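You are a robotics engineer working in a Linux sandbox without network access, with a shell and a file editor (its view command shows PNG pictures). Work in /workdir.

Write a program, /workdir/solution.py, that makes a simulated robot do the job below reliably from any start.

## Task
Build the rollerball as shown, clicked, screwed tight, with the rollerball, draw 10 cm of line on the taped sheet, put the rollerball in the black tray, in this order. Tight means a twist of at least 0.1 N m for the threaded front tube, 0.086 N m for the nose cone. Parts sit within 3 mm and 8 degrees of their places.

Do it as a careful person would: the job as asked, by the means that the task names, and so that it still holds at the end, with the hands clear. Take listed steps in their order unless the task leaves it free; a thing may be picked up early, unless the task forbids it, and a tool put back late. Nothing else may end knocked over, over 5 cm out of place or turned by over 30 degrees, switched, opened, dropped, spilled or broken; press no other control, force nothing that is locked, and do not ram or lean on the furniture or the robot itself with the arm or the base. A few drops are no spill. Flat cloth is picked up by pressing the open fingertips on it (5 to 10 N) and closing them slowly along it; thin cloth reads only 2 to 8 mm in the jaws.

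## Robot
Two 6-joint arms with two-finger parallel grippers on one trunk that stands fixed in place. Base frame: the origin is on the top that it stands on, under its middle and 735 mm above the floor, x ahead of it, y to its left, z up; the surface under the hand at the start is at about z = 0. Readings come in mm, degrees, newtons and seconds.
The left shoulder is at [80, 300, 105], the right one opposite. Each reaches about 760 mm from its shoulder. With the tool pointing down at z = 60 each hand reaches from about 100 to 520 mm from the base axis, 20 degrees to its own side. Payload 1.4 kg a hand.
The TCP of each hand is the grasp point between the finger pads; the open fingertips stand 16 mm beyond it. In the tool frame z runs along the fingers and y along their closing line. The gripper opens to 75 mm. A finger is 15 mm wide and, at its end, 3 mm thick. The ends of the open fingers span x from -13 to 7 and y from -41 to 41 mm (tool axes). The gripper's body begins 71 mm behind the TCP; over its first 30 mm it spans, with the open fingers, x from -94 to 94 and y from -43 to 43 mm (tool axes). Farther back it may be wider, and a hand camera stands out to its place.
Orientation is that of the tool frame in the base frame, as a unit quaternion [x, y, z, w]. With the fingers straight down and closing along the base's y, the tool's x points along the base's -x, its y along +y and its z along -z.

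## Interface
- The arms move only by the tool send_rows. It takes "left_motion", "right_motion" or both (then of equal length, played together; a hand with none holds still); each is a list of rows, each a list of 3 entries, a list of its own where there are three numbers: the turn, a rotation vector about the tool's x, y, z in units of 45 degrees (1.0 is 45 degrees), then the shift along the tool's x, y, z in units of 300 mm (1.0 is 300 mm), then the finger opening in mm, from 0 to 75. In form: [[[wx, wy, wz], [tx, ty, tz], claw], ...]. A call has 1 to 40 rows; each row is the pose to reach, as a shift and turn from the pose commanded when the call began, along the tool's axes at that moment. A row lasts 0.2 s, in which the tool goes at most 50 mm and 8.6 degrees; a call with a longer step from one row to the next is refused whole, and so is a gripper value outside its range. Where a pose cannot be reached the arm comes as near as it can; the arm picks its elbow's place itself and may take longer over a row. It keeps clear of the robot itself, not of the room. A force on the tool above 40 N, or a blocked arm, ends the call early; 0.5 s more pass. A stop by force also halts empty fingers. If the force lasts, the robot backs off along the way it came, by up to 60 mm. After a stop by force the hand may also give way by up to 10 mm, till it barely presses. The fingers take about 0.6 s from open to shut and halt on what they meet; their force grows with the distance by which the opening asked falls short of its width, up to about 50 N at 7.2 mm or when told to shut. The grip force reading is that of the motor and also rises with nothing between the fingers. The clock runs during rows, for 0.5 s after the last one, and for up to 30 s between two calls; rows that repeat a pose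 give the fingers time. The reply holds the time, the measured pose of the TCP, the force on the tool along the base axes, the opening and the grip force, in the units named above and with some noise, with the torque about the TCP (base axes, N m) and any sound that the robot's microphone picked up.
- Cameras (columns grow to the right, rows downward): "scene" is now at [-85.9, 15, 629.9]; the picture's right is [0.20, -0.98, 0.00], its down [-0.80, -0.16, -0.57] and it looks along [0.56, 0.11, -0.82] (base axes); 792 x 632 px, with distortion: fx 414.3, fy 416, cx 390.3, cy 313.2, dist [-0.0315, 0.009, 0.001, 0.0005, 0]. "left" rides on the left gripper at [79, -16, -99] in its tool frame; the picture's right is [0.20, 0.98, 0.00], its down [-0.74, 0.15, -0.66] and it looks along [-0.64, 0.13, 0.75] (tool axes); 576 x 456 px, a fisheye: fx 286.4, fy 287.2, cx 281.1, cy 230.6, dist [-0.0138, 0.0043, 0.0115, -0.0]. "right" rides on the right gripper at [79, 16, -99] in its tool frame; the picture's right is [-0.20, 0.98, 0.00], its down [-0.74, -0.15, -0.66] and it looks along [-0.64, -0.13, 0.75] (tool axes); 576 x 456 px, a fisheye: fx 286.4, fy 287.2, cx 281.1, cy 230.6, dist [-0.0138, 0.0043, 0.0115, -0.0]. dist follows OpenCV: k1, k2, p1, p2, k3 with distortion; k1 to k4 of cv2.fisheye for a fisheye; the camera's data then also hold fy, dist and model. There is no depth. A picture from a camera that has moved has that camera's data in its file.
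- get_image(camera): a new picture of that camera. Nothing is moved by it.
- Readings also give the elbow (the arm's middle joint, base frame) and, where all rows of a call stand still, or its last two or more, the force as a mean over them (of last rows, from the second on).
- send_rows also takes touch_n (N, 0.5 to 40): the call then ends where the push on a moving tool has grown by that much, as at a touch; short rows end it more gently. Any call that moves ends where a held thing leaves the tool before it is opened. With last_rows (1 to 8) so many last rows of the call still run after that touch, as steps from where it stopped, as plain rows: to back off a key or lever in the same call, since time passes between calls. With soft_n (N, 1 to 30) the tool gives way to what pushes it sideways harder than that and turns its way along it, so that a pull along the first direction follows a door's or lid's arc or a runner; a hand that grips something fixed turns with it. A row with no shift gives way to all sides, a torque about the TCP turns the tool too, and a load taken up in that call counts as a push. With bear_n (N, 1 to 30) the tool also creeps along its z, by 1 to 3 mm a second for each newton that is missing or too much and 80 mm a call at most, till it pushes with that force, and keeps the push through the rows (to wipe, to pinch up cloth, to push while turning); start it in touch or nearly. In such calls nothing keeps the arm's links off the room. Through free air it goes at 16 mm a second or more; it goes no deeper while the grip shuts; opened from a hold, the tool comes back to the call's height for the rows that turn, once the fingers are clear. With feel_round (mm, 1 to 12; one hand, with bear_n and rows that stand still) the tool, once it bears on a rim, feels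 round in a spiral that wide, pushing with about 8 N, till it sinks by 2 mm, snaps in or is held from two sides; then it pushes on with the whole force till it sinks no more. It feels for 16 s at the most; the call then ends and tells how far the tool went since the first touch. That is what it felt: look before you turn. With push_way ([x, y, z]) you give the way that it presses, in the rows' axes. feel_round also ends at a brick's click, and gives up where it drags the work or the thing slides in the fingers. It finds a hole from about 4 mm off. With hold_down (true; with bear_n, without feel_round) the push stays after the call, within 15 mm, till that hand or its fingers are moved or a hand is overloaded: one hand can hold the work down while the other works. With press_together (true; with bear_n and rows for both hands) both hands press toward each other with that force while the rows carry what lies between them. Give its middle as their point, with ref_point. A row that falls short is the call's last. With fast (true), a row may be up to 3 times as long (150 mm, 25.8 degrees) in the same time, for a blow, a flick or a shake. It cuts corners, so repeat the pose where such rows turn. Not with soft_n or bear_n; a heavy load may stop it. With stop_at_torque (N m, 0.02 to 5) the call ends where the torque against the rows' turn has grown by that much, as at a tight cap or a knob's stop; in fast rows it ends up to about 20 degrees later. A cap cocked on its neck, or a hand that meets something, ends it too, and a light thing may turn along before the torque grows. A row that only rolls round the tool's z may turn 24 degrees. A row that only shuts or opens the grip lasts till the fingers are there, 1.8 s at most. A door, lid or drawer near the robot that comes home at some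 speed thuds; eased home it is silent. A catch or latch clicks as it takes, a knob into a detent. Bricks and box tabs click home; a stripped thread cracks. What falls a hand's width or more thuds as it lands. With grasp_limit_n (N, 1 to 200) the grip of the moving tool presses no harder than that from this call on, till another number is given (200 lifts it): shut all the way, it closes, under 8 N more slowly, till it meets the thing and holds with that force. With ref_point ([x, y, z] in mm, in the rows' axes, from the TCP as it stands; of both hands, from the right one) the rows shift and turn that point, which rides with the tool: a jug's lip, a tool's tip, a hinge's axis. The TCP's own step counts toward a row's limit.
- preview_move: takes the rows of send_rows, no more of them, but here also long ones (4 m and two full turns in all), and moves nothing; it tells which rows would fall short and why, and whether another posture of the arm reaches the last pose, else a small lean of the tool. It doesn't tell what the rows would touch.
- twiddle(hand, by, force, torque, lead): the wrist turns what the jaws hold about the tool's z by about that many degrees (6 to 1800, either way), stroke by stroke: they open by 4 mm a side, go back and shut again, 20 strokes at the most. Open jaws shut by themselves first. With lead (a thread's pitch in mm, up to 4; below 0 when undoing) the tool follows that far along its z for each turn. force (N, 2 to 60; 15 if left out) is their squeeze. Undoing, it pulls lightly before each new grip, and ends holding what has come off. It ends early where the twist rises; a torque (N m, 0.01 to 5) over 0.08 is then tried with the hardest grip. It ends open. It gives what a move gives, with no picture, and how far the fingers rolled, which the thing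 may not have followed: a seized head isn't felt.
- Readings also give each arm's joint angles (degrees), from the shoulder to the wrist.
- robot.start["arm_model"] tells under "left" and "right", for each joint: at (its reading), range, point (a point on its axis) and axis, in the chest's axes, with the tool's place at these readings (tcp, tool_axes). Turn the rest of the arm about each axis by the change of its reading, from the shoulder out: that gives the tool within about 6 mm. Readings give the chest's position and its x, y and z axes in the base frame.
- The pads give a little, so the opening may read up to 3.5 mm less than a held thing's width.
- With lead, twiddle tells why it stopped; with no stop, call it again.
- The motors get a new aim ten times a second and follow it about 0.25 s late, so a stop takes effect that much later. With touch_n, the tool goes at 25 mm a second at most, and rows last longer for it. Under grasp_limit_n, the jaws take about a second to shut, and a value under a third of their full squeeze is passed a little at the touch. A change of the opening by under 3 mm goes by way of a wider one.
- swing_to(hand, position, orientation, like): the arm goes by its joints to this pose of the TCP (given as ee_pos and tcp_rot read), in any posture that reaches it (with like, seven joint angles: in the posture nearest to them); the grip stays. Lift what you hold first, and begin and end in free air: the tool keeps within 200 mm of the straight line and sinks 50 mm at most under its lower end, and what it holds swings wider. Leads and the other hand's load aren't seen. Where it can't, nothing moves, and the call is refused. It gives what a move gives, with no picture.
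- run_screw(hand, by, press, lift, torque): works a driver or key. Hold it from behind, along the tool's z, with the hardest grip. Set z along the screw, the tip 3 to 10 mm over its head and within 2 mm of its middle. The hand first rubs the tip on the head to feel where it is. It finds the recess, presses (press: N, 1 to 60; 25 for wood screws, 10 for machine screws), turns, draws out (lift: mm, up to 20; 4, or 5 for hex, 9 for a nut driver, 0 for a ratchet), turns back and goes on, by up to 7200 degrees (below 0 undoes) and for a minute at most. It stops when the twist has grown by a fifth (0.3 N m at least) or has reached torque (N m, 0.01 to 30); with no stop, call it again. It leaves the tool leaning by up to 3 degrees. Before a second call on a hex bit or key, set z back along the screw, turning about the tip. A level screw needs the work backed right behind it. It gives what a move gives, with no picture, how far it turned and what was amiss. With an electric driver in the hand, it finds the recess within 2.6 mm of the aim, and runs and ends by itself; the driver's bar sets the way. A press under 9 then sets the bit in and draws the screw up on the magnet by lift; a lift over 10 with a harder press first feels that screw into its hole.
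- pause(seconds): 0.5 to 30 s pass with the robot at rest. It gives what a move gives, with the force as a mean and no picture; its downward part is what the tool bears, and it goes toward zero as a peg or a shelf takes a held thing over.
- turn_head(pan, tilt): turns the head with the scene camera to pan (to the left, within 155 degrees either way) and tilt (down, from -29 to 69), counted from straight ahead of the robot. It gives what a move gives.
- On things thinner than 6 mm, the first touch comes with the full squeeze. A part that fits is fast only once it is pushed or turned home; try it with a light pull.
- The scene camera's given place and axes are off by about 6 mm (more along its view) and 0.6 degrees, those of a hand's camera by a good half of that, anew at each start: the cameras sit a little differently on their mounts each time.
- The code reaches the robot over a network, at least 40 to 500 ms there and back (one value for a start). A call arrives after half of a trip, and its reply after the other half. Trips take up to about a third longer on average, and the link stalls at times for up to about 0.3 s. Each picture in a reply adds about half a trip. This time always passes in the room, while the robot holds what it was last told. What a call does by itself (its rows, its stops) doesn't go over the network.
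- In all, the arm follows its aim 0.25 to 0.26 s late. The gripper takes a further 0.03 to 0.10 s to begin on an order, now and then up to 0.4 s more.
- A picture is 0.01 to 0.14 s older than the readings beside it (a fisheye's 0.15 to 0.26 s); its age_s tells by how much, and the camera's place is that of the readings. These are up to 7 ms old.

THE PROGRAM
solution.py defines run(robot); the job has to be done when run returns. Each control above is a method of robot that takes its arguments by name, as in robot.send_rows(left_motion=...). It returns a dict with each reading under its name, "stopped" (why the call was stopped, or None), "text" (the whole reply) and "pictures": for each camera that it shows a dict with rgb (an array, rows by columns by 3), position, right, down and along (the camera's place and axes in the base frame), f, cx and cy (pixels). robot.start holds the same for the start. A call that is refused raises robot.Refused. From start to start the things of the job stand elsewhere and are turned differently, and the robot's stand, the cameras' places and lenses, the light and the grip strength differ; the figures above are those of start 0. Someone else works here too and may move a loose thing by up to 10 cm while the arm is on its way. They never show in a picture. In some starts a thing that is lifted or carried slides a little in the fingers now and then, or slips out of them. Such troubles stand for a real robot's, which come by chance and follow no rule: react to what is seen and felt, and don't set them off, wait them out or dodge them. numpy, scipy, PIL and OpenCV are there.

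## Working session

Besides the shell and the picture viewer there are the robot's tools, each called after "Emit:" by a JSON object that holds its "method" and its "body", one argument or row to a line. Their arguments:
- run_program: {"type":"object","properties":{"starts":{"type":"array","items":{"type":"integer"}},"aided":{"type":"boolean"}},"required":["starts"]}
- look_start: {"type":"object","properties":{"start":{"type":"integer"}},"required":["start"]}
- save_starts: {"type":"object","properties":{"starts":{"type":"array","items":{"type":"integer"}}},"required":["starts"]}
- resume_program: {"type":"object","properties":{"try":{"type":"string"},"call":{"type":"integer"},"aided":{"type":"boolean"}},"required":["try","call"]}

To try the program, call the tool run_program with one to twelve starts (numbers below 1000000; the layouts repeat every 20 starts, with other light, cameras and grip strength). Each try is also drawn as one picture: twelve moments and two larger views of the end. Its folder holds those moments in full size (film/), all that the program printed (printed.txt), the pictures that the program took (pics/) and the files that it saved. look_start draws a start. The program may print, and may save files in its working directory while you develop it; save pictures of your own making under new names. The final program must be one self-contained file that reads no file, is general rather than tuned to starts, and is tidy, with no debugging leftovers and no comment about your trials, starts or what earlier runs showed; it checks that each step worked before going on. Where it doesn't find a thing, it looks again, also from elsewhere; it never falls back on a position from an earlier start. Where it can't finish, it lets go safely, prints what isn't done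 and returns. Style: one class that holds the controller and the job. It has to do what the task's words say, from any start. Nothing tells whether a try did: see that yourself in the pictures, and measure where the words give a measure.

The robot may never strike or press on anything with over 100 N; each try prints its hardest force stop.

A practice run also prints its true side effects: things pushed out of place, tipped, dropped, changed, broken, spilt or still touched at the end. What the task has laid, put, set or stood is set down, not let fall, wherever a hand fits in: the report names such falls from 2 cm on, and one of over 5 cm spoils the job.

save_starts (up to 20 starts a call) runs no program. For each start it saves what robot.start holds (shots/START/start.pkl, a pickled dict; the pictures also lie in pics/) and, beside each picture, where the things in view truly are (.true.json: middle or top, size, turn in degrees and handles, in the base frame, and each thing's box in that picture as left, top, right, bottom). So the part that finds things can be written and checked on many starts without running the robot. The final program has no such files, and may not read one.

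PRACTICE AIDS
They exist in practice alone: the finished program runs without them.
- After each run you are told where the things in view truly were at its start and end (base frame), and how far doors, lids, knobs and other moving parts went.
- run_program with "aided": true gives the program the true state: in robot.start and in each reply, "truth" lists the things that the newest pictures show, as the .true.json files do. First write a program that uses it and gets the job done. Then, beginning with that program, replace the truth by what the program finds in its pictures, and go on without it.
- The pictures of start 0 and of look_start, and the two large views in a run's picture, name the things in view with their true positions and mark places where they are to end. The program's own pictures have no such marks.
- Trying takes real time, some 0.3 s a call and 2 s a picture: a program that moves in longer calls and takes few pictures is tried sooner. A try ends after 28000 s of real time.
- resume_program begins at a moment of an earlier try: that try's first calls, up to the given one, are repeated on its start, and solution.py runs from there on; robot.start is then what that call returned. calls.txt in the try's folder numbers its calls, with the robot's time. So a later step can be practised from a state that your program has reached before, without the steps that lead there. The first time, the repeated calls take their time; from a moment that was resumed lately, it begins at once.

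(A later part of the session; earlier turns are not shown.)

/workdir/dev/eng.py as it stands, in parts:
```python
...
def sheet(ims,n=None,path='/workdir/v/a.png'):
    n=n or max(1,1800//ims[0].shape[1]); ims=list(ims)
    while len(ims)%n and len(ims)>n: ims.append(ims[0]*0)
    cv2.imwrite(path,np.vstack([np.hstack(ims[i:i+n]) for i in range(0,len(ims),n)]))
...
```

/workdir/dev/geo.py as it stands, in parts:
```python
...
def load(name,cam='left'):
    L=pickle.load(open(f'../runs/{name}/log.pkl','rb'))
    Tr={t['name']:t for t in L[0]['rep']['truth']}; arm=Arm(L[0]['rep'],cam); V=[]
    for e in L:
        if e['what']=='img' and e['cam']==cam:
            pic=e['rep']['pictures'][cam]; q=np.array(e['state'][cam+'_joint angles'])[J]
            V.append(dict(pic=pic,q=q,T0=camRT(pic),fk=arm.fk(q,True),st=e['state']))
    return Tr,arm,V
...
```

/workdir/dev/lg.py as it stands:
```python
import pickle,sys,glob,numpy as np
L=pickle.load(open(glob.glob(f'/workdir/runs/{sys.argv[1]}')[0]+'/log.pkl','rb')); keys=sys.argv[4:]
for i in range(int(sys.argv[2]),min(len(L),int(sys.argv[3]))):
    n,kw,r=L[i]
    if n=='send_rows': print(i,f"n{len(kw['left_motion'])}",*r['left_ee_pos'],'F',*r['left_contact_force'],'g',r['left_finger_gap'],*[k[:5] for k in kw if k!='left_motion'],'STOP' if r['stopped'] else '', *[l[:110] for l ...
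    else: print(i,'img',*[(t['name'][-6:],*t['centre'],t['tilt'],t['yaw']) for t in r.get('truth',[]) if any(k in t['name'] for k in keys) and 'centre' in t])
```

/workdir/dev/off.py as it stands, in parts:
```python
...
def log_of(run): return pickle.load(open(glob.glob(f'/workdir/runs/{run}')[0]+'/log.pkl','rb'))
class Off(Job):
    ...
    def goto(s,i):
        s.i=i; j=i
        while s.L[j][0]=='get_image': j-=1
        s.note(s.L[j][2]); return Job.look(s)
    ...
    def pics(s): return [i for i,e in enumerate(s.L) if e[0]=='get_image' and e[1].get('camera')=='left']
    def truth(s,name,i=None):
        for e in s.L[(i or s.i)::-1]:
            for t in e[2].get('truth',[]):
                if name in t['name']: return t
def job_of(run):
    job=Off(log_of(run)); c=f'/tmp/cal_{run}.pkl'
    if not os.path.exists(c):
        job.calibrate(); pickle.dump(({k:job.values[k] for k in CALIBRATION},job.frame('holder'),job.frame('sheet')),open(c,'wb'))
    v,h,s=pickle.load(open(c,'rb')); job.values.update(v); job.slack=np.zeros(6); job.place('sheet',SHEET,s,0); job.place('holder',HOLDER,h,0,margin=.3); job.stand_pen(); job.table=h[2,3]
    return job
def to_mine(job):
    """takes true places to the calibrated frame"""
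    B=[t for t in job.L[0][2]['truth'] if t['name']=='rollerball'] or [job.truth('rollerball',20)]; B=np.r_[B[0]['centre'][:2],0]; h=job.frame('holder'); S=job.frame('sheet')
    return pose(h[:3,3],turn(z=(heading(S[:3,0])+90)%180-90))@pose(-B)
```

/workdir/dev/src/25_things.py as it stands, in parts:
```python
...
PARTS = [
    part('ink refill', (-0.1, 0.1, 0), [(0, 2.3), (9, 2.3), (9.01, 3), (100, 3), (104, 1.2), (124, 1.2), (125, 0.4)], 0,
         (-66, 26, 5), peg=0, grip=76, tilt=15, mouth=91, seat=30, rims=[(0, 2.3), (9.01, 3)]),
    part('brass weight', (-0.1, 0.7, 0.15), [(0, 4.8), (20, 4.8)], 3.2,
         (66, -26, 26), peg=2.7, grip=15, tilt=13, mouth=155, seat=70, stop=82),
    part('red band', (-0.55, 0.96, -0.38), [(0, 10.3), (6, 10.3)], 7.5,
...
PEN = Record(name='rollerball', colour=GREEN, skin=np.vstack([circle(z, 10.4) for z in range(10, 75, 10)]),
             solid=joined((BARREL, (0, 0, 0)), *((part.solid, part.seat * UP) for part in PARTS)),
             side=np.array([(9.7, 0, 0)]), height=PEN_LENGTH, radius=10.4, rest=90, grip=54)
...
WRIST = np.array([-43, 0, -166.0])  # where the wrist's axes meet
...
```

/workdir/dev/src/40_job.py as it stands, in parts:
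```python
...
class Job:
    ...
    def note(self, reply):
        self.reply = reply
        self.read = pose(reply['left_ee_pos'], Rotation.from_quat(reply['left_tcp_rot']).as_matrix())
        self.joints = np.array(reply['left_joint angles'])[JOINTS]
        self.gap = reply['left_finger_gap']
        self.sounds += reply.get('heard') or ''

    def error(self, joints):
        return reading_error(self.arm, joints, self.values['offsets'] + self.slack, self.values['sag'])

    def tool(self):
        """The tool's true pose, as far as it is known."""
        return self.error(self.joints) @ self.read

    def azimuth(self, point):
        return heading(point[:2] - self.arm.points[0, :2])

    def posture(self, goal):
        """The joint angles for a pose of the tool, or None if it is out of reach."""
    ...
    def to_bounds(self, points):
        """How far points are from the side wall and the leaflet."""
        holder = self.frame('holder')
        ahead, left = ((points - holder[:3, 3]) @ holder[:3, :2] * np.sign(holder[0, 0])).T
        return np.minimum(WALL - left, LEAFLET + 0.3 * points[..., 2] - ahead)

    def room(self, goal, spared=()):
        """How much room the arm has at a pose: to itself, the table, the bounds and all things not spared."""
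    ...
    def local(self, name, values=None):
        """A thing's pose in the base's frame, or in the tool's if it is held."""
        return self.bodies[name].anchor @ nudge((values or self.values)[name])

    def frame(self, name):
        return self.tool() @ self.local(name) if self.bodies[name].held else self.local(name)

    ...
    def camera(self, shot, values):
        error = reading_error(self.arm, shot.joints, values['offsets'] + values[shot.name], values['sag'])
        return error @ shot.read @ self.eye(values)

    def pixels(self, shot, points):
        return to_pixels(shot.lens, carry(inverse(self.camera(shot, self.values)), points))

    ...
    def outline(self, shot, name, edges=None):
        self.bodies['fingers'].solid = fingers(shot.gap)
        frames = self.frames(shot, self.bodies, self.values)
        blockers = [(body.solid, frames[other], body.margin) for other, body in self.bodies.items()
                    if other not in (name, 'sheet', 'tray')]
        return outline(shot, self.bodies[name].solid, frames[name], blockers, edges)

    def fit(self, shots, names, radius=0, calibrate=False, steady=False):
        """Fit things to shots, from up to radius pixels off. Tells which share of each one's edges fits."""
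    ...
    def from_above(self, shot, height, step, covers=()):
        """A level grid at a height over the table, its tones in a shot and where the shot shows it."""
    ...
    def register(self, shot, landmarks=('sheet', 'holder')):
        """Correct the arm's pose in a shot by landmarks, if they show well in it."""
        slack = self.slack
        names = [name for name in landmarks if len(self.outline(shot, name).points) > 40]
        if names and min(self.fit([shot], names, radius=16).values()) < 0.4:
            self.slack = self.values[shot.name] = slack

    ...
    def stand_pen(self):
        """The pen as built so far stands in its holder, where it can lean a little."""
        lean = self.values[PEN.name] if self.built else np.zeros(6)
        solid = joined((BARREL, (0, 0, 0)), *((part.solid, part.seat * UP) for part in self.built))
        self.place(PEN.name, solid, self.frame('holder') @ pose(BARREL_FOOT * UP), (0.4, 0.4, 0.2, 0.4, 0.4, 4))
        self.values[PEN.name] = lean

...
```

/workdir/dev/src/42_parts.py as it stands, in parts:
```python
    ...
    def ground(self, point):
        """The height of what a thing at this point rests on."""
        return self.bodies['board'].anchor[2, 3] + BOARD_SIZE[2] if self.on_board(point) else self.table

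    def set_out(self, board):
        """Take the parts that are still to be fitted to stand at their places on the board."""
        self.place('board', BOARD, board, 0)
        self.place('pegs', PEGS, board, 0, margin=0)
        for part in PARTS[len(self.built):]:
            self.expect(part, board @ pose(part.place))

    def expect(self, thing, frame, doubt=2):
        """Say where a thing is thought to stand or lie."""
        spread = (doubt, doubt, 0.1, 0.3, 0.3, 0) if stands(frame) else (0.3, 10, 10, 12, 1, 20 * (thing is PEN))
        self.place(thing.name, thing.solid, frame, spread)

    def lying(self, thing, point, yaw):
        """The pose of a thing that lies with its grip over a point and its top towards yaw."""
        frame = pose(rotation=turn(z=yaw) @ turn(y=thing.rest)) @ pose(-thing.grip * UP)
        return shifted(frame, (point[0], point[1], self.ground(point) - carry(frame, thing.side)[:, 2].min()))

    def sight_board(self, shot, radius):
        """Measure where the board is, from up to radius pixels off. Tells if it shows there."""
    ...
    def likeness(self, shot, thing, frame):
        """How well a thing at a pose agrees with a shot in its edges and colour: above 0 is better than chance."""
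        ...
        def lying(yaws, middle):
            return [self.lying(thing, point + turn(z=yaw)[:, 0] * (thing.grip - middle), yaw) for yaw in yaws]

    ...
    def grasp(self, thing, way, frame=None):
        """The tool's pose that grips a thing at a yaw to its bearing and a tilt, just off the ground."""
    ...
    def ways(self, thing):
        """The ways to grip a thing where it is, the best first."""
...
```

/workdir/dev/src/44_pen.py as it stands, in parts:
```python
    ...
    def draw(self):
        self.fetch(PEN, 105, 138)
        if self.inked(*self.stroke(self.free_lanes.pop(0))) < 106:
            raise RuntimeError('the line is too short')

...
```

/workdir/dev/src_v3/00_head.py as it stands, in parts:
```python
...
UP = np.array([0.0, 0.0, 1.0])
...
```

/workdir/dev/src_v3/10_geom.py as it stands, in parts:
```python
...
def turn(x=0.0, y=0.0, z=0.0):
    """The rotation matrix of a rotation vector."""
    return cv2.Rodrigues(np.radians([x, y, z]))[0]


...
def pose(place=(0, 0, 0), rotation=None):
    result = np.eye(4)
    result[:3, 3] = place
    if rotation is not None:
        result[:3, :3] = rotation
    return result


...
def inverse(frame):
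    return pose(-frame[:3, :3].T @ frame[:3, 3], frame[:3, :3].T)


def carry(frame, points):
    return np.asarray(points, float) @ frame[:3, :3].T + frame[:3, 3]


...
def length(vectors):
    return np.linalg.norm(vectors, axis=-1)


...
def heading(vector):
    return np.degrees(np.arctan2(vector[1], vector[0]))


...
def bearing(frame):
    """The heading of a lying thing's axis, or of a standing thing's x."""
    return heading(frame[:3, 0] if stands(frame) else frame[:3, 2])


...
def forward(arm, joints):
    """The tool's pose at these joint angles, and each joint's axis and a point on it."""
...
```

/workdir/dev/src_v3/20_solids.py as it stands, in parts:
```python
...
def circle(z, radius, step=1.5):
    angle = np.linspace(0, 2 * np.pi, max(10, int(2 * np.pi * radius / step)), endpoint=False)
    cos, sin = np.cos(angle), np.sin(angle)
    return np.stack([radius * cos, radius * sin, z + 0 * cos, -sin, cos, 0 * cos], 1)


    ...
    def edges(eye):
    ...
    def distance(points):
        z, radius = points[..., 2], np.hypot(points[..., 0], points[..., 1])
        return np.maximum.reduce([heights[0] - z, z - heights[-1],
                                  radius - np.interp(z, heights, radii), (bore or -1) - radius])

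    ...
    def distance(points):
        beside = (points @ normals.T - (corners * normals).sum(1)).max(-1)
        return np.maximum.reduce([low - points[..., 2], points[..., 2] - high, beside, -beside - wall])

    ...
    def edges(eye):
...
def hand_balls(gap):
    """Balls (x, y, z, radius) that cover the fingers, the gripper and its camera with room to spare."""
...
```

```bash
cd /workdir/dev; cat > t20.py <<'E'
from off import *
ims=[]; thing=PARTS[6]
for s,c0 in ((313,253),(316,314)):
    job=job_of(f'032_start{s}'); P=job.pics(); M=to_mine(job); b=job.truth('board',P[11]); job.set_out(pose((*carry(M,b['centre'])[:2],job.table),turn(z=b['yaw']))); job.sight_board(job.goto(P[10]),20)
    for p in PARTS[:6]: del job.bodies[p.name]
    job.built=PARTS[:6]; job.stand_pen(); t=job.truth('cone',P[-1]); c=carry(M,t['centre']); n=0; row=[];row2=[]
    for i in [i for i in P if i>c0]:
        shot=job.goto(i); d=length(job.camera(shot,job.values)[:3,3]-c); px=job.pixels(shot,c)
        if d>215 or length(px-(288,228))>130 or n>=6: continue
        n+=1; job.slack=np.zeros(6); job.register(shot,['board']); job.from_above(shot,0,3)
        f=pose((*c[:2],job.ground(c))) if s==316 else job.lying(thing,c+turn(z=-130)[:,0]*-8,-130)
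        job.expect(thing,f,10); job.fit([shot],[thing.name],radius=12,steady=True); l=job.likeness(shot,thing,job.frame(thing.name)); o=job.outline(shot,thing.name).pixels; print(s,i,round(d),round(l,2),job.dbg,job.frame(thing.name)[:3,3],bearing(job.frame(thing.name)))
        row.append(draw(shot,[],o.mean(0),42,3)); row2.append(draw(shot,[(o,(0,0,255))],o.mean(0),42,3))
    while len(row)<6: row.append(row[0]*0); row2.append(row[0]*0)
    ims+=row+row2
sheet(ims,6)
E
python3 t20.py
```

```text
313 276 181 0.04 [0.35 0.21 0.75 1.  ] [284.37 238.22  12.39] -135.34342360784635
313 280 183 0.09 [0.41 0.21 1.02 1.  ] [286.35 236.56  12.27] -127.16437279004224
313 301 180 0.12 [0.43 0.22 0.67 1.  ] [285.59 236.23  12.1 ] -134.39513025801315
313 305 179 0.07 [0.41 0.24 0.83 1.  ] [285.22 236.74  12.23] -125.99702698027262
316 319 197 -0.07 [0.26 0.21 1.12 1.  ] [317.39 236.8   22.67] -0.00010348401549942542
316 323 195 0.02 [0.37 0.24 0.66 1.  ] [317.24 236.29  22.67] 6.194751543126587e-05
316 337 181 -0.02 [0.29 0.21 0.99 1.  ] [317.69 235.69  22.67] 1.0632887824085297e-05
316 341 178 0.07 [0.39 0.22 0.59 1.  ] [317.49 236.02  22.67] 1.6347954196331928e-05
316 345 140 0.01 [0.33 0.21 1.12 1.  ] [317.14 236.33  22.68] -0.00020350922047361147
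316 349 169 -0.01 [0.35 0.25 1.12 0.73] [317.34 236.36  22.67] 3.64107031349891e-05
```

View /workdir/v/a.png

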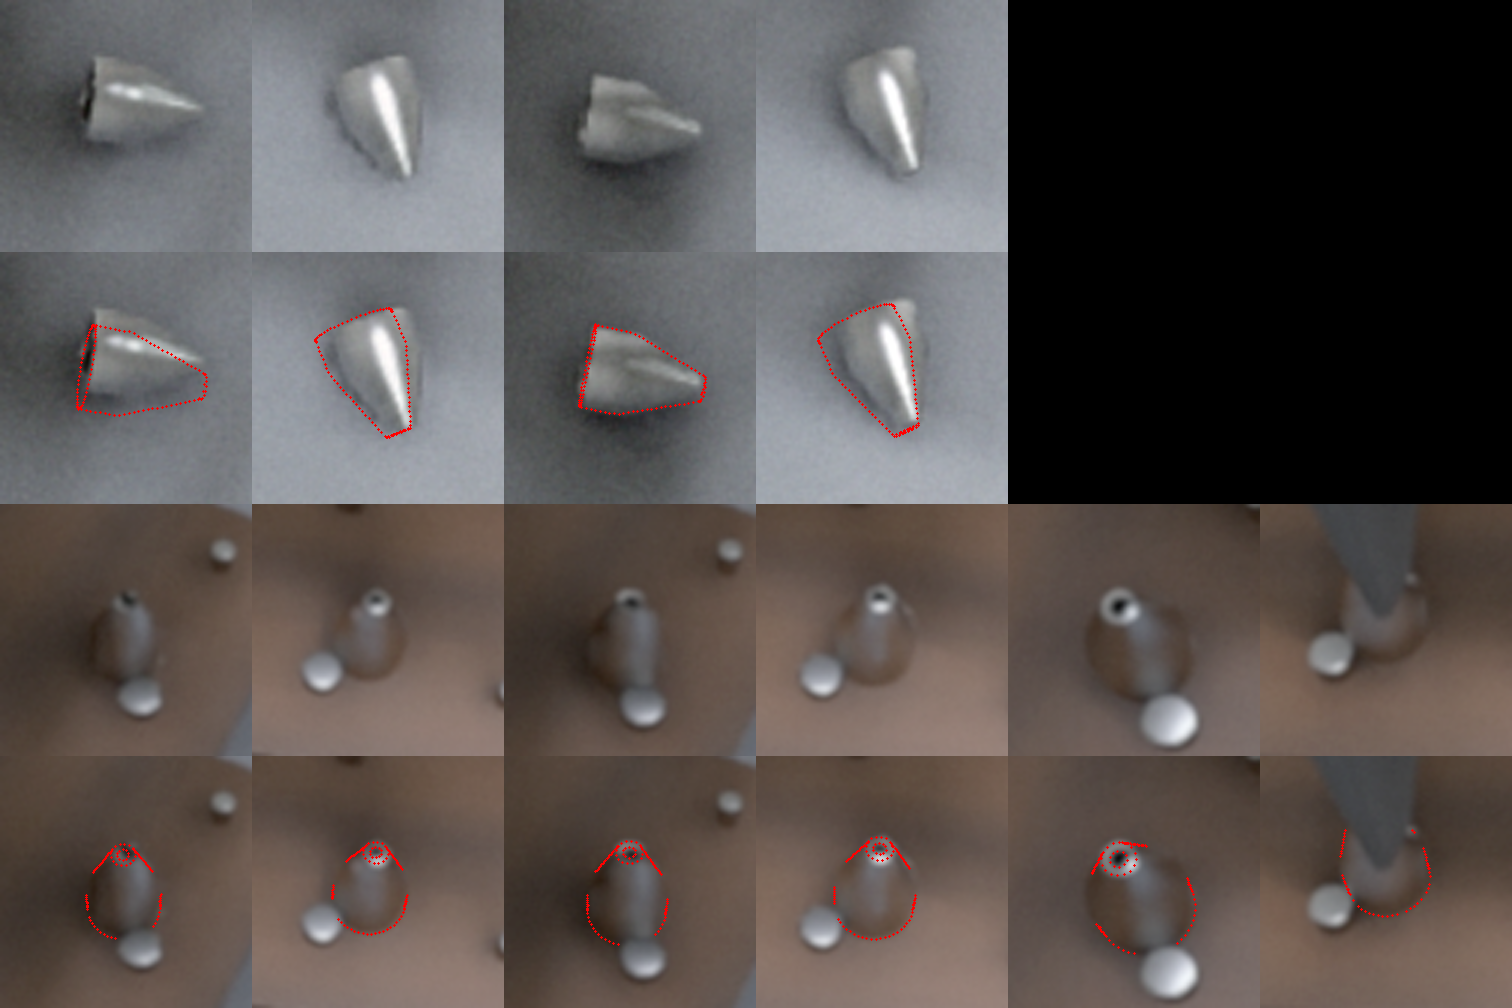

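```bash
cd /workdir/runs; grep -h "fit.*cone" 029*/out.txt 032_start30[0-8]/out.txt 032_start31[289]/out.txt | sed 's/slack.*//' | tr -s ' ' | tr '\n' ';' | cut -c1-1500; echo; grep -h "fit.*board.*cone" 032_start31[36]/out.txt | sed 's/slack.*//' | head -3;  echo; grep -h "^  fit" 032_start30[0-68]/out.txt 032_start312/out.txt | sed 's/slack.*//' | awk '{for(i=3;i<NF;i+=2) if($(i+1)<0.4) print $i,$(i+1)}' | sort | awk '{a[$1]=a[$1]" "$2} END{for(k in a) print k,a[k]}' | cut -c1-300
cd ../dev; python3 - <<'E'
from off import *
for s in (308,303):
    L=log_of(f'032_start{s}')
    print(s,[(i,r['stopped'][:60],r['left_ee_pos'],{a:b for a,b in kw.items() if a!='left_motion'}) for i,(n,kw,r) in enumerate(L) if n=='send_rows' and r['stopped'] and 'as was asked' not in r['stopped'] and 'stop_at_torque' not in kw])
E
grep -h "^  [ a-z]\{5\} \[" ../runs/032_start303/out.txt ../runs/032_start308/out.txt
```

```text
 fit74 c287 board 0.74 cone 0.16 ; fit69 c245 board 0.69 cone 0.31 ; fit76 c277 board 0.62 cone 0.33 ; fit80 c296 sheet 1.00 holder 0.84 rollerball 0.61 cone 0.38 ;Not done: fitting the red band, fitting the threaded front tube, fitting the black grip sleeve, fitting the white ring, fitting the nose cone, drawing the line, putting the rollerball in the tray.; fit78 c289 board 0.65 cone 0.36 ;

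  fit68 c253 board 0.74 cone 0.12 
  fit82 c314 board 0.63 cone 0.21 

weight  0.00 0.07 0.07 0.13 0.33 0.33
rollerball  0.32 0.32 0.35 0.36 0.38
refill  0.27 0.27
holder  0.00 0.00 0.00 0.00 0.00 0.00 0.20
cone  0.31 0.33 0.38
tray  0.34 0.39
sleeve  0.32 0.33 0.37 0.39 0.39
308 [(96, 'stopped in row 1 (left hand): the force on the tool passed i', [332.6, 386.8, 43.8], {'grasp_limit_n': 200})]
303 []
  efill [ 5.  -3.5 -3.6] [ 2.2 -0.  -0.1  0.4  2.6 -0. ] 4.6
  eight [ 2.7 -1.5 -1.7] [ 0.5 -0.   0.2  0.   0.2 -0. ] 8.6
   band [ 0.6  0.1 -1.2] [-0.7  0.   1.6 -0.1  3.   0. ] 19.5
   tube [ 0.5 -0.4 -0.9] [ 0.1  0.   0.8 -0.4  1.   0. ] 19.8
  leeve [-0.1  0.  -0.1] [-0.1  0.   1.  -0.1 -0.5 -0. ] 18.5
   ring [-1.2  0.7 10.7] [ 0.1  0.   0.4 -0.   1.2  0. ] 16.8
   ring [-0.9  1.  -4.4] [-1.3 -0.  -2.4  0.1 -1.2  0. ] 16.8
   cone [-0.6  0.9 -5.1] [-3.6  0.  -1.7 -0.2 -0.9 -0. ] 16.5
  touch [3.18 0.06 1.36] [0.5, 0.1, -1.0]
  drawn [ 4.63  5.1  -2.34] [-2.8, -1.6, 4.1]
  efill [ 2.  -2.6 -1. ] [-1.   0.  -0.  -0.2 -1.  -0. ] 4.4
  eight [ 1.  -0.8 -2.3] [ 0.3  0.   0.3 -0.   0.1  0. ] 8.4
   band [-0.2 -0.3 -1.3] [-0.  -0.   0.3  0.   2.9 -0. ] 19.6
   tube [-0.6  0.4  0.1] [-1.1 -0.   1.4  0.3  1.7 -0. ] 19.6
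  leeve [ 0.4 -0.2 -1.4] [ 0.   0.   0.3 -0.1  0.5  0. ] 18.4
   ring [ 0.8 -1.2 -2.4] [ 0.   0.   0.6 -0.   1.6  0. ] 16.8
   cone [ 0.4 -0.7 -0.5] [-0.6  0.   1.5 -0.3 -2.  -0. ] 16.4
  touch [1.34 1.52 6.91] [-0.7, 1.8, -1.3]
  drawn [3.38 5.17 2.56] [-2.0, -2.3, 3.9]
```

```bash
cd /workdir/dev; cat > t21.py <<'E'
"""collect cone sightings: pickled (job state, shot) for quick trials"""
from off import *
out=[]; thing=PARTS[6]
for run in sys.argv[2:]:
    job=job_of(run); P=job.pics(); M=to_mine(job); b=job.truth('board',P[11]); job.set_out(pose((*carry(M,b['centre'])[:2],job.table),turn(z=b['yaw'])))
    f=job.frame('board'); r=job.truth('refill',P[11]); 
    if length((job.frame('ink refill')[:3,3]-carry(M,r['centre']))[:2])>40: job.set_out(f@pose(rotation=turn(z=180)))
    job.sight_board(job.goto(P[10]),20); n=0
    for i in P[12:]:
        shot=job.goto(i); t=job.truth('cone',i); c=carry(M,t['centre']); d=length(job.camera(shot,job.values)[:3,3]-c); px=job.pixels(shot,c)
        if job.truth('white ring',i)['centre'][2]<100 or t['centre'][2]>45 or d>215 or length(px-(288,228))>130 or n>=5: continue
        n+=1; job.slack=np.zeros(6); job.values[shot.name]=np.zeros(6); ok=job.sight_board(shot,20)
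        onpeg=length((job.frame('board')@pose(thing.place))[:2,3]-c[:2])<12 and run[-2:] not in('13','16')
        out.append((run,i,onpeg,t['tilt'],c,job.frame('board'),job.slack,ok)); print(run,i,onpeg,ok,round(d),flush=True)
pickle.dump(out,open(sys.argv[1],'wb'))
E
cd ../runs; A="032_start300 032_start301 032_start303 032_start305 032_start306 032_start308 032_start312 032_start313 032_start316"; B="032_start318 032_start319 029_start101 029_start102 029_start104 029_start107 029_start110 029_start113 029_start116 029_start119"; cd ../dev
python3 t21.py /tmp/c0.pkl $A > /tmp/a.txt 2>&1 & python3 t21.py /tmp/c1.pkl $B > /tmp/b.txt 2>&1; wait; cat /tmp/a.txt /tmp/b.txt | tr '\n' ';' | cut -c1-1800; python3 lg.py 032_start308 92 99
```

```text
032_start300 243 True True 155;032_start300 245 True True 131;032_start301 247 True True 149;032_start301 249 True True 125;032_start303 275 True True 153;032_start303 277 True True 129;032_start305 246 True True 154;032_start305 248 True True 136;032_start306 248 True True 165;032_start306 250 True True 139;032_start308 270 True True 159;032_start308 272 True True 137;032_start312 244 True True 156;032_start312 246 True True 136;032_start313 276 False True 181;032_start313 280 False True 183;032_start313 301 False True 180;032_start313 305 False True 179;032_start316 314 False True 168;032_start316 319 False True 196;032_start316 323 False True 195;032_start316 337 False True 181;032_start316 341 False True 178;032_start318 287 True True 155;032_start318 289 True True 133;032_start319 287 True True 154;032_start319 289 True True 131;029_start101 257 True True 163;029_start101 259 True True 141;029_start102 260 True True 170;029_start102 262 True True 144;029_start104 262 True True 163;029_start104 264 True True 141;029_start107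 253 True True 168;029_start107 255 True True 144;029_start110 261 True True 150;029_start110 263 True True 128;029_start116 287 False True 169;029_start119 254 True True 164;029_start119 256 True True 137;
92 n2 332.5 386.5 46.5 F 0.2 0.4 0.5 g 36.4 
93 n2 333.1 387.6 46.6 F -0.9 -0.3 -0.3 g 36.4 
94 n2 333.6 386.2 46.1 F -0.6 -0.8 0.8 g 36.4 
95 n2 333.1 386.6 42.9 F -0.1 -0.9 1.5 g 36.4 touch 
96 n3 332.6 386.8 43.8 F 0.5 -0.1 0.4 g 20.4 grasp STOP stopped in row 1 (left hand): the force on the tool passed its limit at 40 N (the readings are from after the 
97 n3 332.8 386.5 43.7 F 0.4 0.1 -0.1 g 19.6 grasp 
98 n4 331.8 386.7 68.6 F 0.7 0.0 -0.4 g 19.6 
```

```bash
cd /workdir/dev; cat > t22.py <<'E'
from off import *
import off
D=pickle.load(open('/tmp/c0.pkl','rb'))+pickle.load(open('/tmp/c1.pkl','rb')); thing=PARTS[6]
base=thing.solid
def variant(k):
    if k==0: return base
    extra=np.vstack([circle(25,2.7,1/k)]+[circle(25,1.3,1/k)])
    return Record(edges=lambda eye:np.vstack([base.edges(eye),extra]),distance=base.distance,middle=base.middle,reach=base.reach)
tr=off.trace
V=eval(sys.argv[1]); R={v:{'peg':[],'absent':[],'free':[],'lying':[],'bare':[]} for v in V}; last=None
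for run,i,onpeg,tilt,c,board,slack,ok in D:
    if run!=last: job=job_of(run); last=run
    job.built=PARTS[:6]; job.stand_pen(); job.set_out(board); job.slack=slack; shot=job.goto(i); job.from_above(shot,0,3)
    for v in V:
        thing.solid=variant(v[0]); off.trace=lambda *a,**k: tr(*a,least=v[1],**k)
        cases=[('peg' if onpeg else 'absent',board@pose(thing.place)),('bare',board@pose(PARTS[5].place)),('bare',board@pose((0,0,26)))]
        if not onpeg: cases.append(('free',pose((*c[:2],job.ground(c)))) if tilt<45 else ('lying',job.lying(thing,c+turn(z=-130)[:,0]*-8,-130)))
        for key,f in cases:
            job.expect(thing,f)
            if len(job.outline(shot,thing.name).points)<20: continue
            sh=job.fit([shot],[thing.name],radius=6,steady=True)[thing.name]; l=job.likeness(shot,thing,job.frame(thing.name)); R[v][key].append((sh,l))
for v in V:
    print(v)
    for k,r in R[v].items(): r=np.array(r); print('  ',k,len(r),np.percentile(r[:,0],[0,10,50,90,100]).round(2),np.percentile(r[:,1],[0,10,50,90,100]).round(2))
E
python3 t22.py "[(0,10),(0,6)]" > /tmp/a.txt 2>&1 & python3 t22.py "[(2,10),(2,6)]" > /tmp/b.txt 2>&1; wait; cat /tmp/a.txt /tmp/b.txt
```

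```text
(0, 10)
   peg 30 [0.31 0.38 0.51 0.62 0.67] [0.03 0.06 0.09 0.18 0.27]
   absent 10 [0.08 0.11 0.16 0.2  0.23] [-0.27 -0.22 -0.17 -0.11 -0.01]
   free 6 [0.22 0.31 0.45 0.62 0.7 ] [-0.06 -0.04  0.01  0.06  0.07]
   lying 4 [0.33 0.33 0.38 0.48 0.5 ] [0.05 0.05 0.08 0.1  0.1 ]
   bare 74 [0.   0.   0.08 0.19 0.47] [-0.31 -0.28 -0.19 -0.06  0.01]
(0, 6)
   peg 30 [0.37 0.46 0.56 0.65 0.74] [0.04 0.06 0.09 0.18 0.26]
   absent 10 [0.2  0.23 0.28 0.41 0.53] [-0.28 -0.23 -0.16 -0.13 -0.04]
   free 6 [0.27 0.39 0.56 0.65 0.72] [-0.06 -0.03  0.01  0.06  0.06]
   lying 4 [0.39 0.39 0.42 0.5  0.52] [0.04 0.05 0.08 0.11 0.11]
   bare 74 [0.   0.02 0.13 0.27 0.47] [-0.32 -0.28 -0.19 -0.06  0.03]
(2, 10)
   peg 30 [0.33 0.41 0.57 0.69 0.76] [0.07 0.08 0.12 0.22 0.32]
   absent 10 [0.06 0.07 0.19 0.21 0.23] [-0.27 -0.23 -0.17 -0.08 -0.01]
   free 6 [0.28 0.29 0.48 0.64 0.71] [-0.05 -0.01  0.06  0.11  0.11]
   lying 4 [0.31 0.33 0.43 0.54 0.56] [-0.    0.02  0.06  0.08  0.09]
   bare 74 [0.   0.   0.07 0.22 0.47] [-0.31 -0.27 -0.2  -0.05  0.17]
(2, 6)
   peg 30 [0.36 0.47 0.6  0.71 0.78] [0.07 0.09 0.12 0.22 0.32]
   absent 10 [0.2  0.23 0.31 0.39 0.53] [-0.27 -0.23 -0.17 -0.11 -0.04]
   free 6 [0.33 0.33 0.53 0.67 0.73] [-0.05 -0.02  0.05  0.1   0.11]
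   lying 4 [0.42 0.43 0.48 0.55 0.56] [0.03 0.04 0.06 0.09 0.1 ]
   bare 74 [0.   0.02 0.18 0.28 0.47] [-0.3  -0.26 -0.2  -0.05  0.17]
```

```bash
cd /workdir/dev; cat > t23.py <<'E'
from off import *
def why(job,goal,spared=()):
    joints=job.posture(goal)
    if joints is None: return 'unreach'
    tool, _, (foot, shoulder, elbow, _, wrist, _) = forward(job.arm, joints); camera = carry(tool, job.mount[:3, 3])
    r=dict(upper=length(np.linspace(shoulder, elbow, 30) - camera).min() - 74,foot=length(foot + 40 * UP - camera) - 84,wr=length((carry(tool, WRIST) - foot)[:2]) - 112)
    balls = hand_balls(job.opening); points = np.vstack([carry(goal, balls[:, :3]), carry(job.error(joints), [wrist, elbow])]); radii = np.r_[balls[:, 3], 55, 72]
    G={'table':points[:,2]-job.table,'bounds':job.to_bounds(points),**{n:b.solid.distance(carry(inverse(job.local(n)), points)) for n,b in job.bodies.items() if not b.held and n not in spared}}
    for n,g in G.items(): k=(g-radii).argmin(); r[n+('.elbow' if k==len(radii)-1 else '.wrist' if k==len(radii)-2 else f'.r{radii[k]:.0f}')]=(g-radii)[k]
    return {k:round(float(v),1) for k,v in r.items() if v<4},joints.round(),elbow.round()
if __name__=='__main__':
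    job=job_of('032_start307'); P=job.pics(); M=to_mine(job); b=job.truth('board',P[11]); job.built=PARTS[:2]; job.stand_pen(); job.set_out(pose((*carry(M,b['centre'])[:2],job.table),turn(z=b['yaw']))); job.sight_board(job.goto(P[10]),20)
    t=PARTS[2]; job.opening=36.6; print(job.frame(t.name)[:3,3],job.frame('holder')[:3,3],heading(job.frame('holder')[:3,0]),heading(job.frame('sheet')[:3,0]),job.values['offsets'])
    W=job.ways(t); R=[job.room(job.grasp(t,w),[t.name]) for w in W]
    for k in np.argsort(R)[::-1][:6]: print(k,np.round(W[k]),why(job,job.grasp(t,W[k]),[t.name]))
    job=job_of('032_start319'); P=job.pics(); M=to_mine(job); b=job.truth('board',P[11]); job.built=PARTS; job.set_out(pose((*carry(M,b['centre'])[:2],job.table),turn(z=b['yaw']))); job.opening=42.8
    pt=job.frame('sheet')[:3,3]+(10,15,0); print(pt,job.azimuth(pt))
    for y in (-100,-90,-80,-70,-60,60,70,80,90,100):
        f=job.lying(PEN,pt,job.azimuth(pt)+y); job.expect(PEN,f); print(y,why(job,job.grasp(PEN,(0,30)),[PEN.name]))
E
python3 t23.py
```

```text
[335.67 398.73  25.05] [219.64 108.04  -0.11] -0.599675945331344 179.4310932355453 [ 0.   -0.04 -0.11  0.61  0.9   2.01]
34 [73.  0.] ({'bounds.r23': -9.4, 'board.r1': 1.2, 'threaded front tube.r5': 2.3}, array([-14.,  14., 108.,  58.,  89., -46.]), array([139., 319., 362.]))
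30 [83.  0.] ({'bounds.wrist': -13.8, 'board.r1': 1.1, 'threaded front tube.r5': -1.8}, array([-15.,  15., 106.,  58.,  89., -37.]), array([143., 322., 361.]))
19 [73.  5.] ({'bounds.wrist': -15.2, 'board.r1': 0.6}, array([-16.,  10., 111.,  54.,  86., -48.]), array([123., 318., 365.]))
15 [83.  5.] ({'bounds.wrist': -20.2, 'board.r1': 0.7, 'threaded front tube.r5': 2.7}, array([-16.,  11., 110.,  54.,  86., -38.]), array([126., 319., 364.]))
26 [93.  0.] ({'bounds.wrist': -22.1, 'board.r1': 1.1, 'threaded front tube.r5': 1.6}, array([-16.,  15., 105.,  58.,  89., -28.]), array([146., 325., 360.]))
37 [63.  0.] ({'bounds.r23': -22.3, 'board.r1': 1.2, 'threaded front tube.r5': 2.8}, array([-13.,  12., 109.,  57.,  89., -55.]), array([134., 317., 363.]))
[307.64 238.54   0.67] -13.888529355143955
-100 ({'table.r1': 0.3, 'sheet.r1': -0.6}, array([   3.,    8.,  122.,   62.,   64., -113.]), array([116., 296., 366.]))
-90 ({'table.r1': 0.3, 'sheet.r1': -0.6}, array([   3.,    5.,  126.,   56.,   62., -102.]), array([102., 298., 368.]))
-80 ({'table.r1': 0.3, 'sheet.r1': -0.6}, array([  3.,   1., 129.,  51.,  62., -91.]), array([ 86., 298., 369.]))
-70 ({'table.r1': 0.3, 'sheet.r1': -0.6}, array([  3.,  -2., 133.,  45.,  62., -79.]), array([ 70., 299., 369.]))
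-60 ({'table.r1': 0.3, 'sheet.r1': -0.6}, array([  3.,  -6., 136.,  39.,  63., -67.]), array([ 55., 300., 368.]))
60 ({'table.r1': 0.3, 'sheet.r1': -0.6}, array([ 24.,  -5., 136.,  39., 120.,  68.]), array([ 55., 302., 368.]))
70 ({'table.r1': 0.3, 'sheet.r1': -0.6}, array([ 25.,  -2., 133.,  45., 121.,  80.]), array([ 70., 295., 369.]))
80 ({'table.r1': 0.3, 'sheet.r1': -0.6}, array([ 25.,   1., 129.,  51., 122.,  92.]), array([ 84., 289., 369.]))
90 ({'table.r1': 0.3, 'sheet.r1': -0.6}, array([ 25.,   5., 126.,  56., 121., 103.]), array([ 98., 282., 368.]))
100 ({'table.r1': 0.3, 'sheet.r1': -0.6}, array([ 24.,   8., 122.,  62., 119., 114.]), array([112., 276., 366.]))
```

```bash
cd /workdir/dev; cat > t24.py <<'E'
from t23 import *
for run in sys.argv[1:]:
    job=job_of(run); job.set_out(pose((0,-900,0))); worst={}
    for i,(n,kw,r) in enumerate(job.L):
        if n!='send_rows': continue
        job.note(r); job.slack=np.zeros(6); tool=job.tool(); _,_,(foot, shoulder, elbow, _, wrist, _)=forward(job.arm,job.joints)
        B=hand_balls(job.gap); pts=np.vstack([carry(tool,B[:,:3]),carry(job.error(job.joints),[wrist,elbow])]); rad=np.r_[B[:,3],55,72]; g=job.to_bounds(pts)-rad
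        for nm,sl in (('cam',rad==23),('body',rad==20),('b40',rad==40),('wrist',rad==55),('elbow',rad==72)):
            if g[sl].min()<worst.get(nm,(5,))[0]: worst[nm]=(round(g[sl].min()),i,r['left_contact_force'])
    print(run,worst)
E
python3 t24.py 029_start107 027_start7 029_start112 029_start101 029_start113 032_start308 032_start312 032_start313; python3 - <<'E'
import cv2,glob
im=cv2.imread('/workdir/runs/029_start107/film.png'); print(im.shape, sorted(glob.glob('/workdir/runs/029_start107/film/*')))
E
```

```text
029_start107 {'elbow': (-30, 13, [1.9, -1.0, 1.5]), 'body': (-8, 37, [-2.4, -1.1, -1.8]), 'wrist': (-2, 80, [-0.3, -0.7, -0.3]), 'cam': (-7, 88, [2.1, 0.5, -1.1])}
027_start7 {'elbow': (-28, 13, [4.2, -3.8, 1.4]), 'body': (-7, 84, [-1.2, -2.1, -0.9]), 'wrist': (-25, 83, [1.9, 0.7, 0.3]), 'b40': (3, 85, [-2.7, -2.7, -1.2])}
029_start112 {'body': (-52, 10, [-2.1, 0.4, -2.3]), 'wrist': (-33, 10, [-2.1, 0.4, -2.3]), 'b40': (-4, 10, [-2.1, 0.4, -2.3]), 'elbow': (-21, 13, [-0.1, -1.3, 1.6])}
029_start101 {'body': (-16, 37, [0.2, 0.3, -1.9]), 'wrist': (-6, 86, [2.3, -0.2, -0.5]), 'cam': (-4, 89, [-0.4, 0.0, -0.2])}
029_start113 {'elbow': (-48, 13, [0.2, -3.3, 1.9]), 'body': (-3, 31, [-2.3, -30.6, 10.8]), 'wrist': (3, 29, [-5.4, -24.6, 10.3])}
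032_start308 {'wrist': (-1, 28, [0.1, 0.1, 0.0]), 'elbow': (-11, 346, [-0.5, -1.5, 0.8])}
032_start312 {'body': (4, 35, [0.4, -1.3, -1.2]), 'elbow': (-5, 315, [0.3, 0.3, 1.8]), 'wrist': (2, 86, [0.4, -0.6, -1.0])}
032_start313 {'body': (-1, 28, [1.5, 0.0, 1.3]), 'wrist': (-1, 99, [0.5, -0.7, -1.7]), 'elbow': (-13, 51, [-1.0, 1.2, -0.1])}
(1000, 1280, 3) ['/workdir/runs/029_start107/film/00_0s.png', '/workdir/runs/029_start107/film/01_28s.png', '/workdir/runs/029_start107/film/02_76s.png', '/workdir/runs/029_start107/film/03_99s.png', '/workdir/runs/029_start107/film/04_124s.png', '/workdir/runs/029_start107/film/05_158s.png', '/workdir/runs/029_start107/film/06_219s.png', '/workdir/runs/029_start107/film/07_285s.png', '/workdir/runs/029_start107/film/08_352s.png', '/workdir/runs/029_start107/film/09_438s.png', '/workdir/runs/029_start107/film/10_623s.png', '/workdir/runs/029_start107/film/11_665s.png']
```

```bash
cd /workdir/dev; python3 - <<'E'
import cv2,numpy as np
ims=[cv2.imread(f) for f in ('/workdir/runs/029_start107/film/01_28s.png','/workdir/runs/029_start107/film/03_99s.png','/workdir/runs/029_start107/film/04_124s.png')]
from off import *
L=log_of('029_start107'); ims.append(L[0][2]['pictures']['scene']['rgb'][...,::-1])
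ims=[cv2.resize(i,(640,480)) for i in ims]; sheet(ims,2)
for run,I in (('029_start113',(13,27,28,29,31)),('029_start112',(10,)),('029_start107',(13,88)),('027_start7',(83,))):
    L=log_of(run)
    for i in I: r=L[i][2]; print(run,i,r.get('left_elbow'),r.get('left_ee_pos'),r.get('left_joint angles'),r.get('left_contact_force'))
E
```

```text
029_start113 13 [24.2, 403.1, 336.1] [155.2, 139.8, 153.7] [70.9, -29.2, 0.0, 120.4, 71.0, 113.9, 48.2] [0.2, -3.3, 1.9]
029_start113 27 [71.1, 303.0, 369.1] [352.9, 393.6, 157.5] [-17.7, -1.9, 0.0, 99.1, 61.8, 92.5, 9.1] [-2.6, -15.6, 9.4]
029_start113 28 [74.0, 305.1, 369.1] [352.6, 393.5, 155.0] [-17.6, -1.1, 0.0, 98.7, 62.4, 92.9, 10.0] [-5.1, -20.4, 10.6]
029_start113 29 [75.0, 305.0, 369.0] [352.6, 394.6, 153.8] [-17.7, -0.8, 0.0, 98.7, 62.4, 93.1, 10.2] [-5.4, -24.6, 10.3]
029_start113 31 [75.0, 305.0, 369.0] [352.1, 397.0, 154.1] [-17.5, -1.0, 0.0, 98.9, 62.1, 94.5, 10.8] [-2.3, -30.6, 10.8]
029_start112 10 [274.0, 241.8, 275.9] [539.8, 141.3, 140.7] [15.1, 49.7, 0.0, 30.2, 80.6, 91.5, 47.8] [-2.1, 0.4, -2.3]
029_start107 13 [26.1, 400.0, 337.0] [153.7, 126.1, 161.6] [71.2, -28.5, 0.0, 118.5, 69.4, 111.9, 46.2] [1.9, -1.0, 1.5]
029_start107 88 [132.1, 317.0, 362.9] [340.5, 395.5, 61.7] [-13.1, 11.8, 0.0, 105.8, 60.8, 89.3, -45.7] [2.1, 0.5, -1.1]
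027_start7 83 [94.0, 310.8, 369.1] [351.2, 397.9, 104.5] [-17.8, 3.3, 0.0, 105.1, 57.1, 86.1, -20.5] [1.9, 0.7, 0.3]
```

View /workdir/v/a.png

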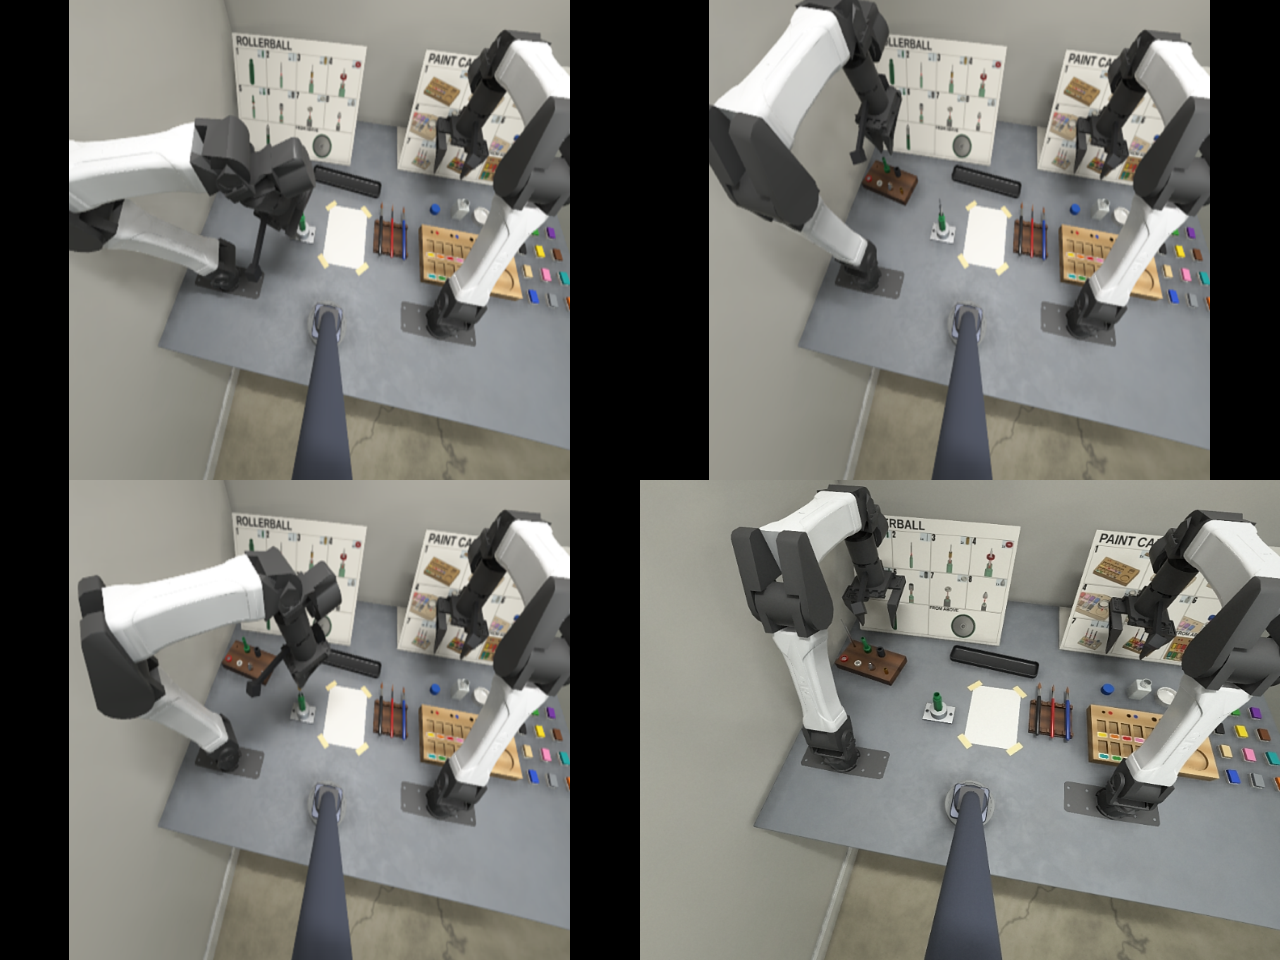

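```bash
cd /workdir/dev; python3 - <<'E'
from off import *
for s in (318,306,308):
    L=log_of(f'032_start{s}'); k=[i for i,e in enumerate(L) if 'bear_n' in e[1]][0]; print(s)
    for i in list(range(k-6,k+1))+list(range(len(L)-14,len(L)-3)):
        n,kw,r=L[i]
        if n=='send_rows': print('  ',i,r['left_ee_pos'],r['left_contact_force'],r['left_finger_gap'],'touch' if 'touch_n' in kw else '','STOP' if r['stopped'] else '',r.get('heard') or '',round(kw['left_motion'][-1][1][2]*300,1))
        else: print('  ',i,[(t['centre'],t['tilt']) for t in r['truth'] if t['name'] in('rollerball','nose cone')])
E
ls ../runs/032_start318/fit_* | tail -1
```

```text
318
   391 [309.4, 98.7, 56.3] [-0.6, -1.0, -1.5] 19.3    -34.4
   392 [([239.0, 12.0, 47.0], 90), ([296.0, 83.0, 48.0], 90)]
   393 [310.3, 98.8, 93.6] [1.5, -0.1, -1.9] 19.3    -31.3
   394 [242.2, 82.0, 144.3] [-0.1, 0.3, -0.7] 17.8    -15.8
   395 [244.0, 83.8, 128.1] [-0.4, 0.5, -1.5] 17.4 touch STOP  16.8
   396 [244.8, 83.6, 127.7] [-0.1, 0.5, -0.8] 17.4 touch STOP  14.6
   397 [362.5, 83.8, 119.6] [-2.4, 1.6, 3.2] 17.2    80.7
   401 [([409.0, 143.0, 79.0], 104), ([321.0, 144.0, 102.0], 104)]
   402 [390.5, 214.8, 194.4] [-1.3, 0.3, -2.7] 17.2    -79.2
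   403 [([492.0, 185.0, 186.0], 90), ([404.0, 209.0, 186.0], 90)]
   404 [448.9, 188.5, 90.9] [1.4, 0.7, 1.1] 17.2    115.4
   405 [448.9, 190.4, 51.0] [-0.3, -1.0, 0.4] 17.2    34.1
   406 [([469.0, 87.0, 75.0], 74), ([450.0, 173.0, 49.0], 74)]
   407 [453.6, 186.3, 37.6] [5.3, 0.3, -1.2] 17.2    13.4
   408 [453.5, 186.5, 27.0] [-0.5, 0.2, -0.2] 17.2 touch STOP  19.8
   409 [453.6, 186.8, 26.9] [1.2, -0.3, 1.4] 17.2 touch STOP  10.5
   410 [453.7, 186.4, 27.0] [-1.6, 1.1, -0.1] 28.3    0.0
   411 [453.6, 186.4, 89.5] [0.9, 0.5, -1.2] 28.3    -57.4
306
   350 [([237.0, -59.0, 49.0], 91), ([309.0, -1.0, 50.0], 91)]
   351 [303.2, -0.7, 95.4] [1.3, 0.2, -2.2] 17.3    -30.9
   352 [239.1, -21.4, 141.7] [-0.7, -1.7, -0.2] 17.3    -9.4
   353 [239.5, -18.2, 117.2] [-0.5, -0.5, 0.7] 17.3 touch   16.5
   354 [240.0, -18.2, 112.8] [0.2, 1.3, 0.6] 17.3 touch STOP  14.5
   355 [241.0, -17.9, 113.2] [0.4, 0.3, -0.8] 17.3 touch STOP  11.2
   356 [362.0, -17.3, 109.7] [-2.7, 2.8, 3.4] 17.3    89.8
   361 [387.9, 113.2, 196.8] [-2.6, 0.6, -1.5] 17.3    -79.6
   362 [([460.0, 71.0, 164.0], 107), ([383.0, 115.0, 191.0], 107)]
   363 [468.9, -5.8, 94.7] [0.0, 0.3, 0.4] 17.3    129.3
   364 [466.0, -4.8, 53.2] [4.0, -2.0, -0.3] 17.3    34.0
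   365 [([463.0, -92.0, 45.0], 90), ([467.0, 0.0, 45.0], 90)]
   366 [469.8, -4.1, 45.6] [3.7, -1.6, -0.3] 17.3    6.5
   367 [469.3, -4.0, 40.8] [4.0, -2.4, -0.8] 17.3 touch STOP  20.2
   368 [469.7, -4.1, 38.7] [2.6, -1.9, -0.6] 17.3 touch STOP  16.1
   369 [470.1, -4.0, 39.1] [-2.9, 1.3, -1.1] 17.3 touch STOP  14.2
   370 [470.6, -4.5, 39.0] [-0.6, -0.5, 0.8] 28.3    0.0
   371 [472.0, -4.7, 97.2] [-5.5, 2.7, -2.7] 28.3    -49.5
308
   376 [([183.0, -53.0, 47.0], 91), ([261.0, -4.0, 49.0], 91)]
   377 [255.0, -8.6, 98.4] [-0.6, 0.3, -1.1] 17.2    -31.6
   378 [182.8, -22.2, 144.4] [1.1, 3.7, -1.4] 17.2    -5.7
   379 [183.2, -21.9, 136.3] [-0.3, -0.5, -1.3] 17.2 touch STOP  18.0
   380 [185.0, -22.7, 114.4] [-0.5, -1.4, 1.0] 17.2 touch STOP  17.6
   381 [185.5, -22.5, 114.7] [-0.7, 1.8, -1.3] 17.2 touch STOP  13.9
   382 [308.5, -18.6, 112.7] [-2.0, -2.3, 3.9] 17.2    91.6
   388 [([405.0, 63.0, 157.0], 111), ([335.0, 113.0, 189.0], 111)]
   389 [391.8, 83.5, 97.5] [0.5, -0.3, -0.3] 17.2    110.2
   390 [393.9, 82.4, 59.4] [-0.3, -0.1, -0.2] 17.2    33.1
   391 [([403.0, -4.0, 49.0], 89), ([396.0, 87.0, 48.0], 89)]
   392 [392.1, 85.0, 46.9] [1.3, -0.9, -2.4] 17.2    8.4
   393 [394.9, 85.9, 47.3] [-2.1, 0.6, -1.0] 17.2    -0.7
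   394 [393.2, 85.5, 46.8] [2.8, -1.2, -1.3] 17.2    -0.1
   395 [393.1, 85.9, 26.1] [-0.3, 0.6, 1.2] 17.2 touch STOP  19.0
   396 [392.7, 85.3, 26.1] [0.6, -0.2, 1.0] 17.2 touch STOP  1.9
   397 [392.8, 85.4, 26.1] [-0.6, -0.9, 0.6] 28.4    0.0
   398 [391.8, 84.0, 96.8] [-0.4, -0.1, -1.3] 28.4    -62.4
../runs/032_start318/fit_168.jpg
```

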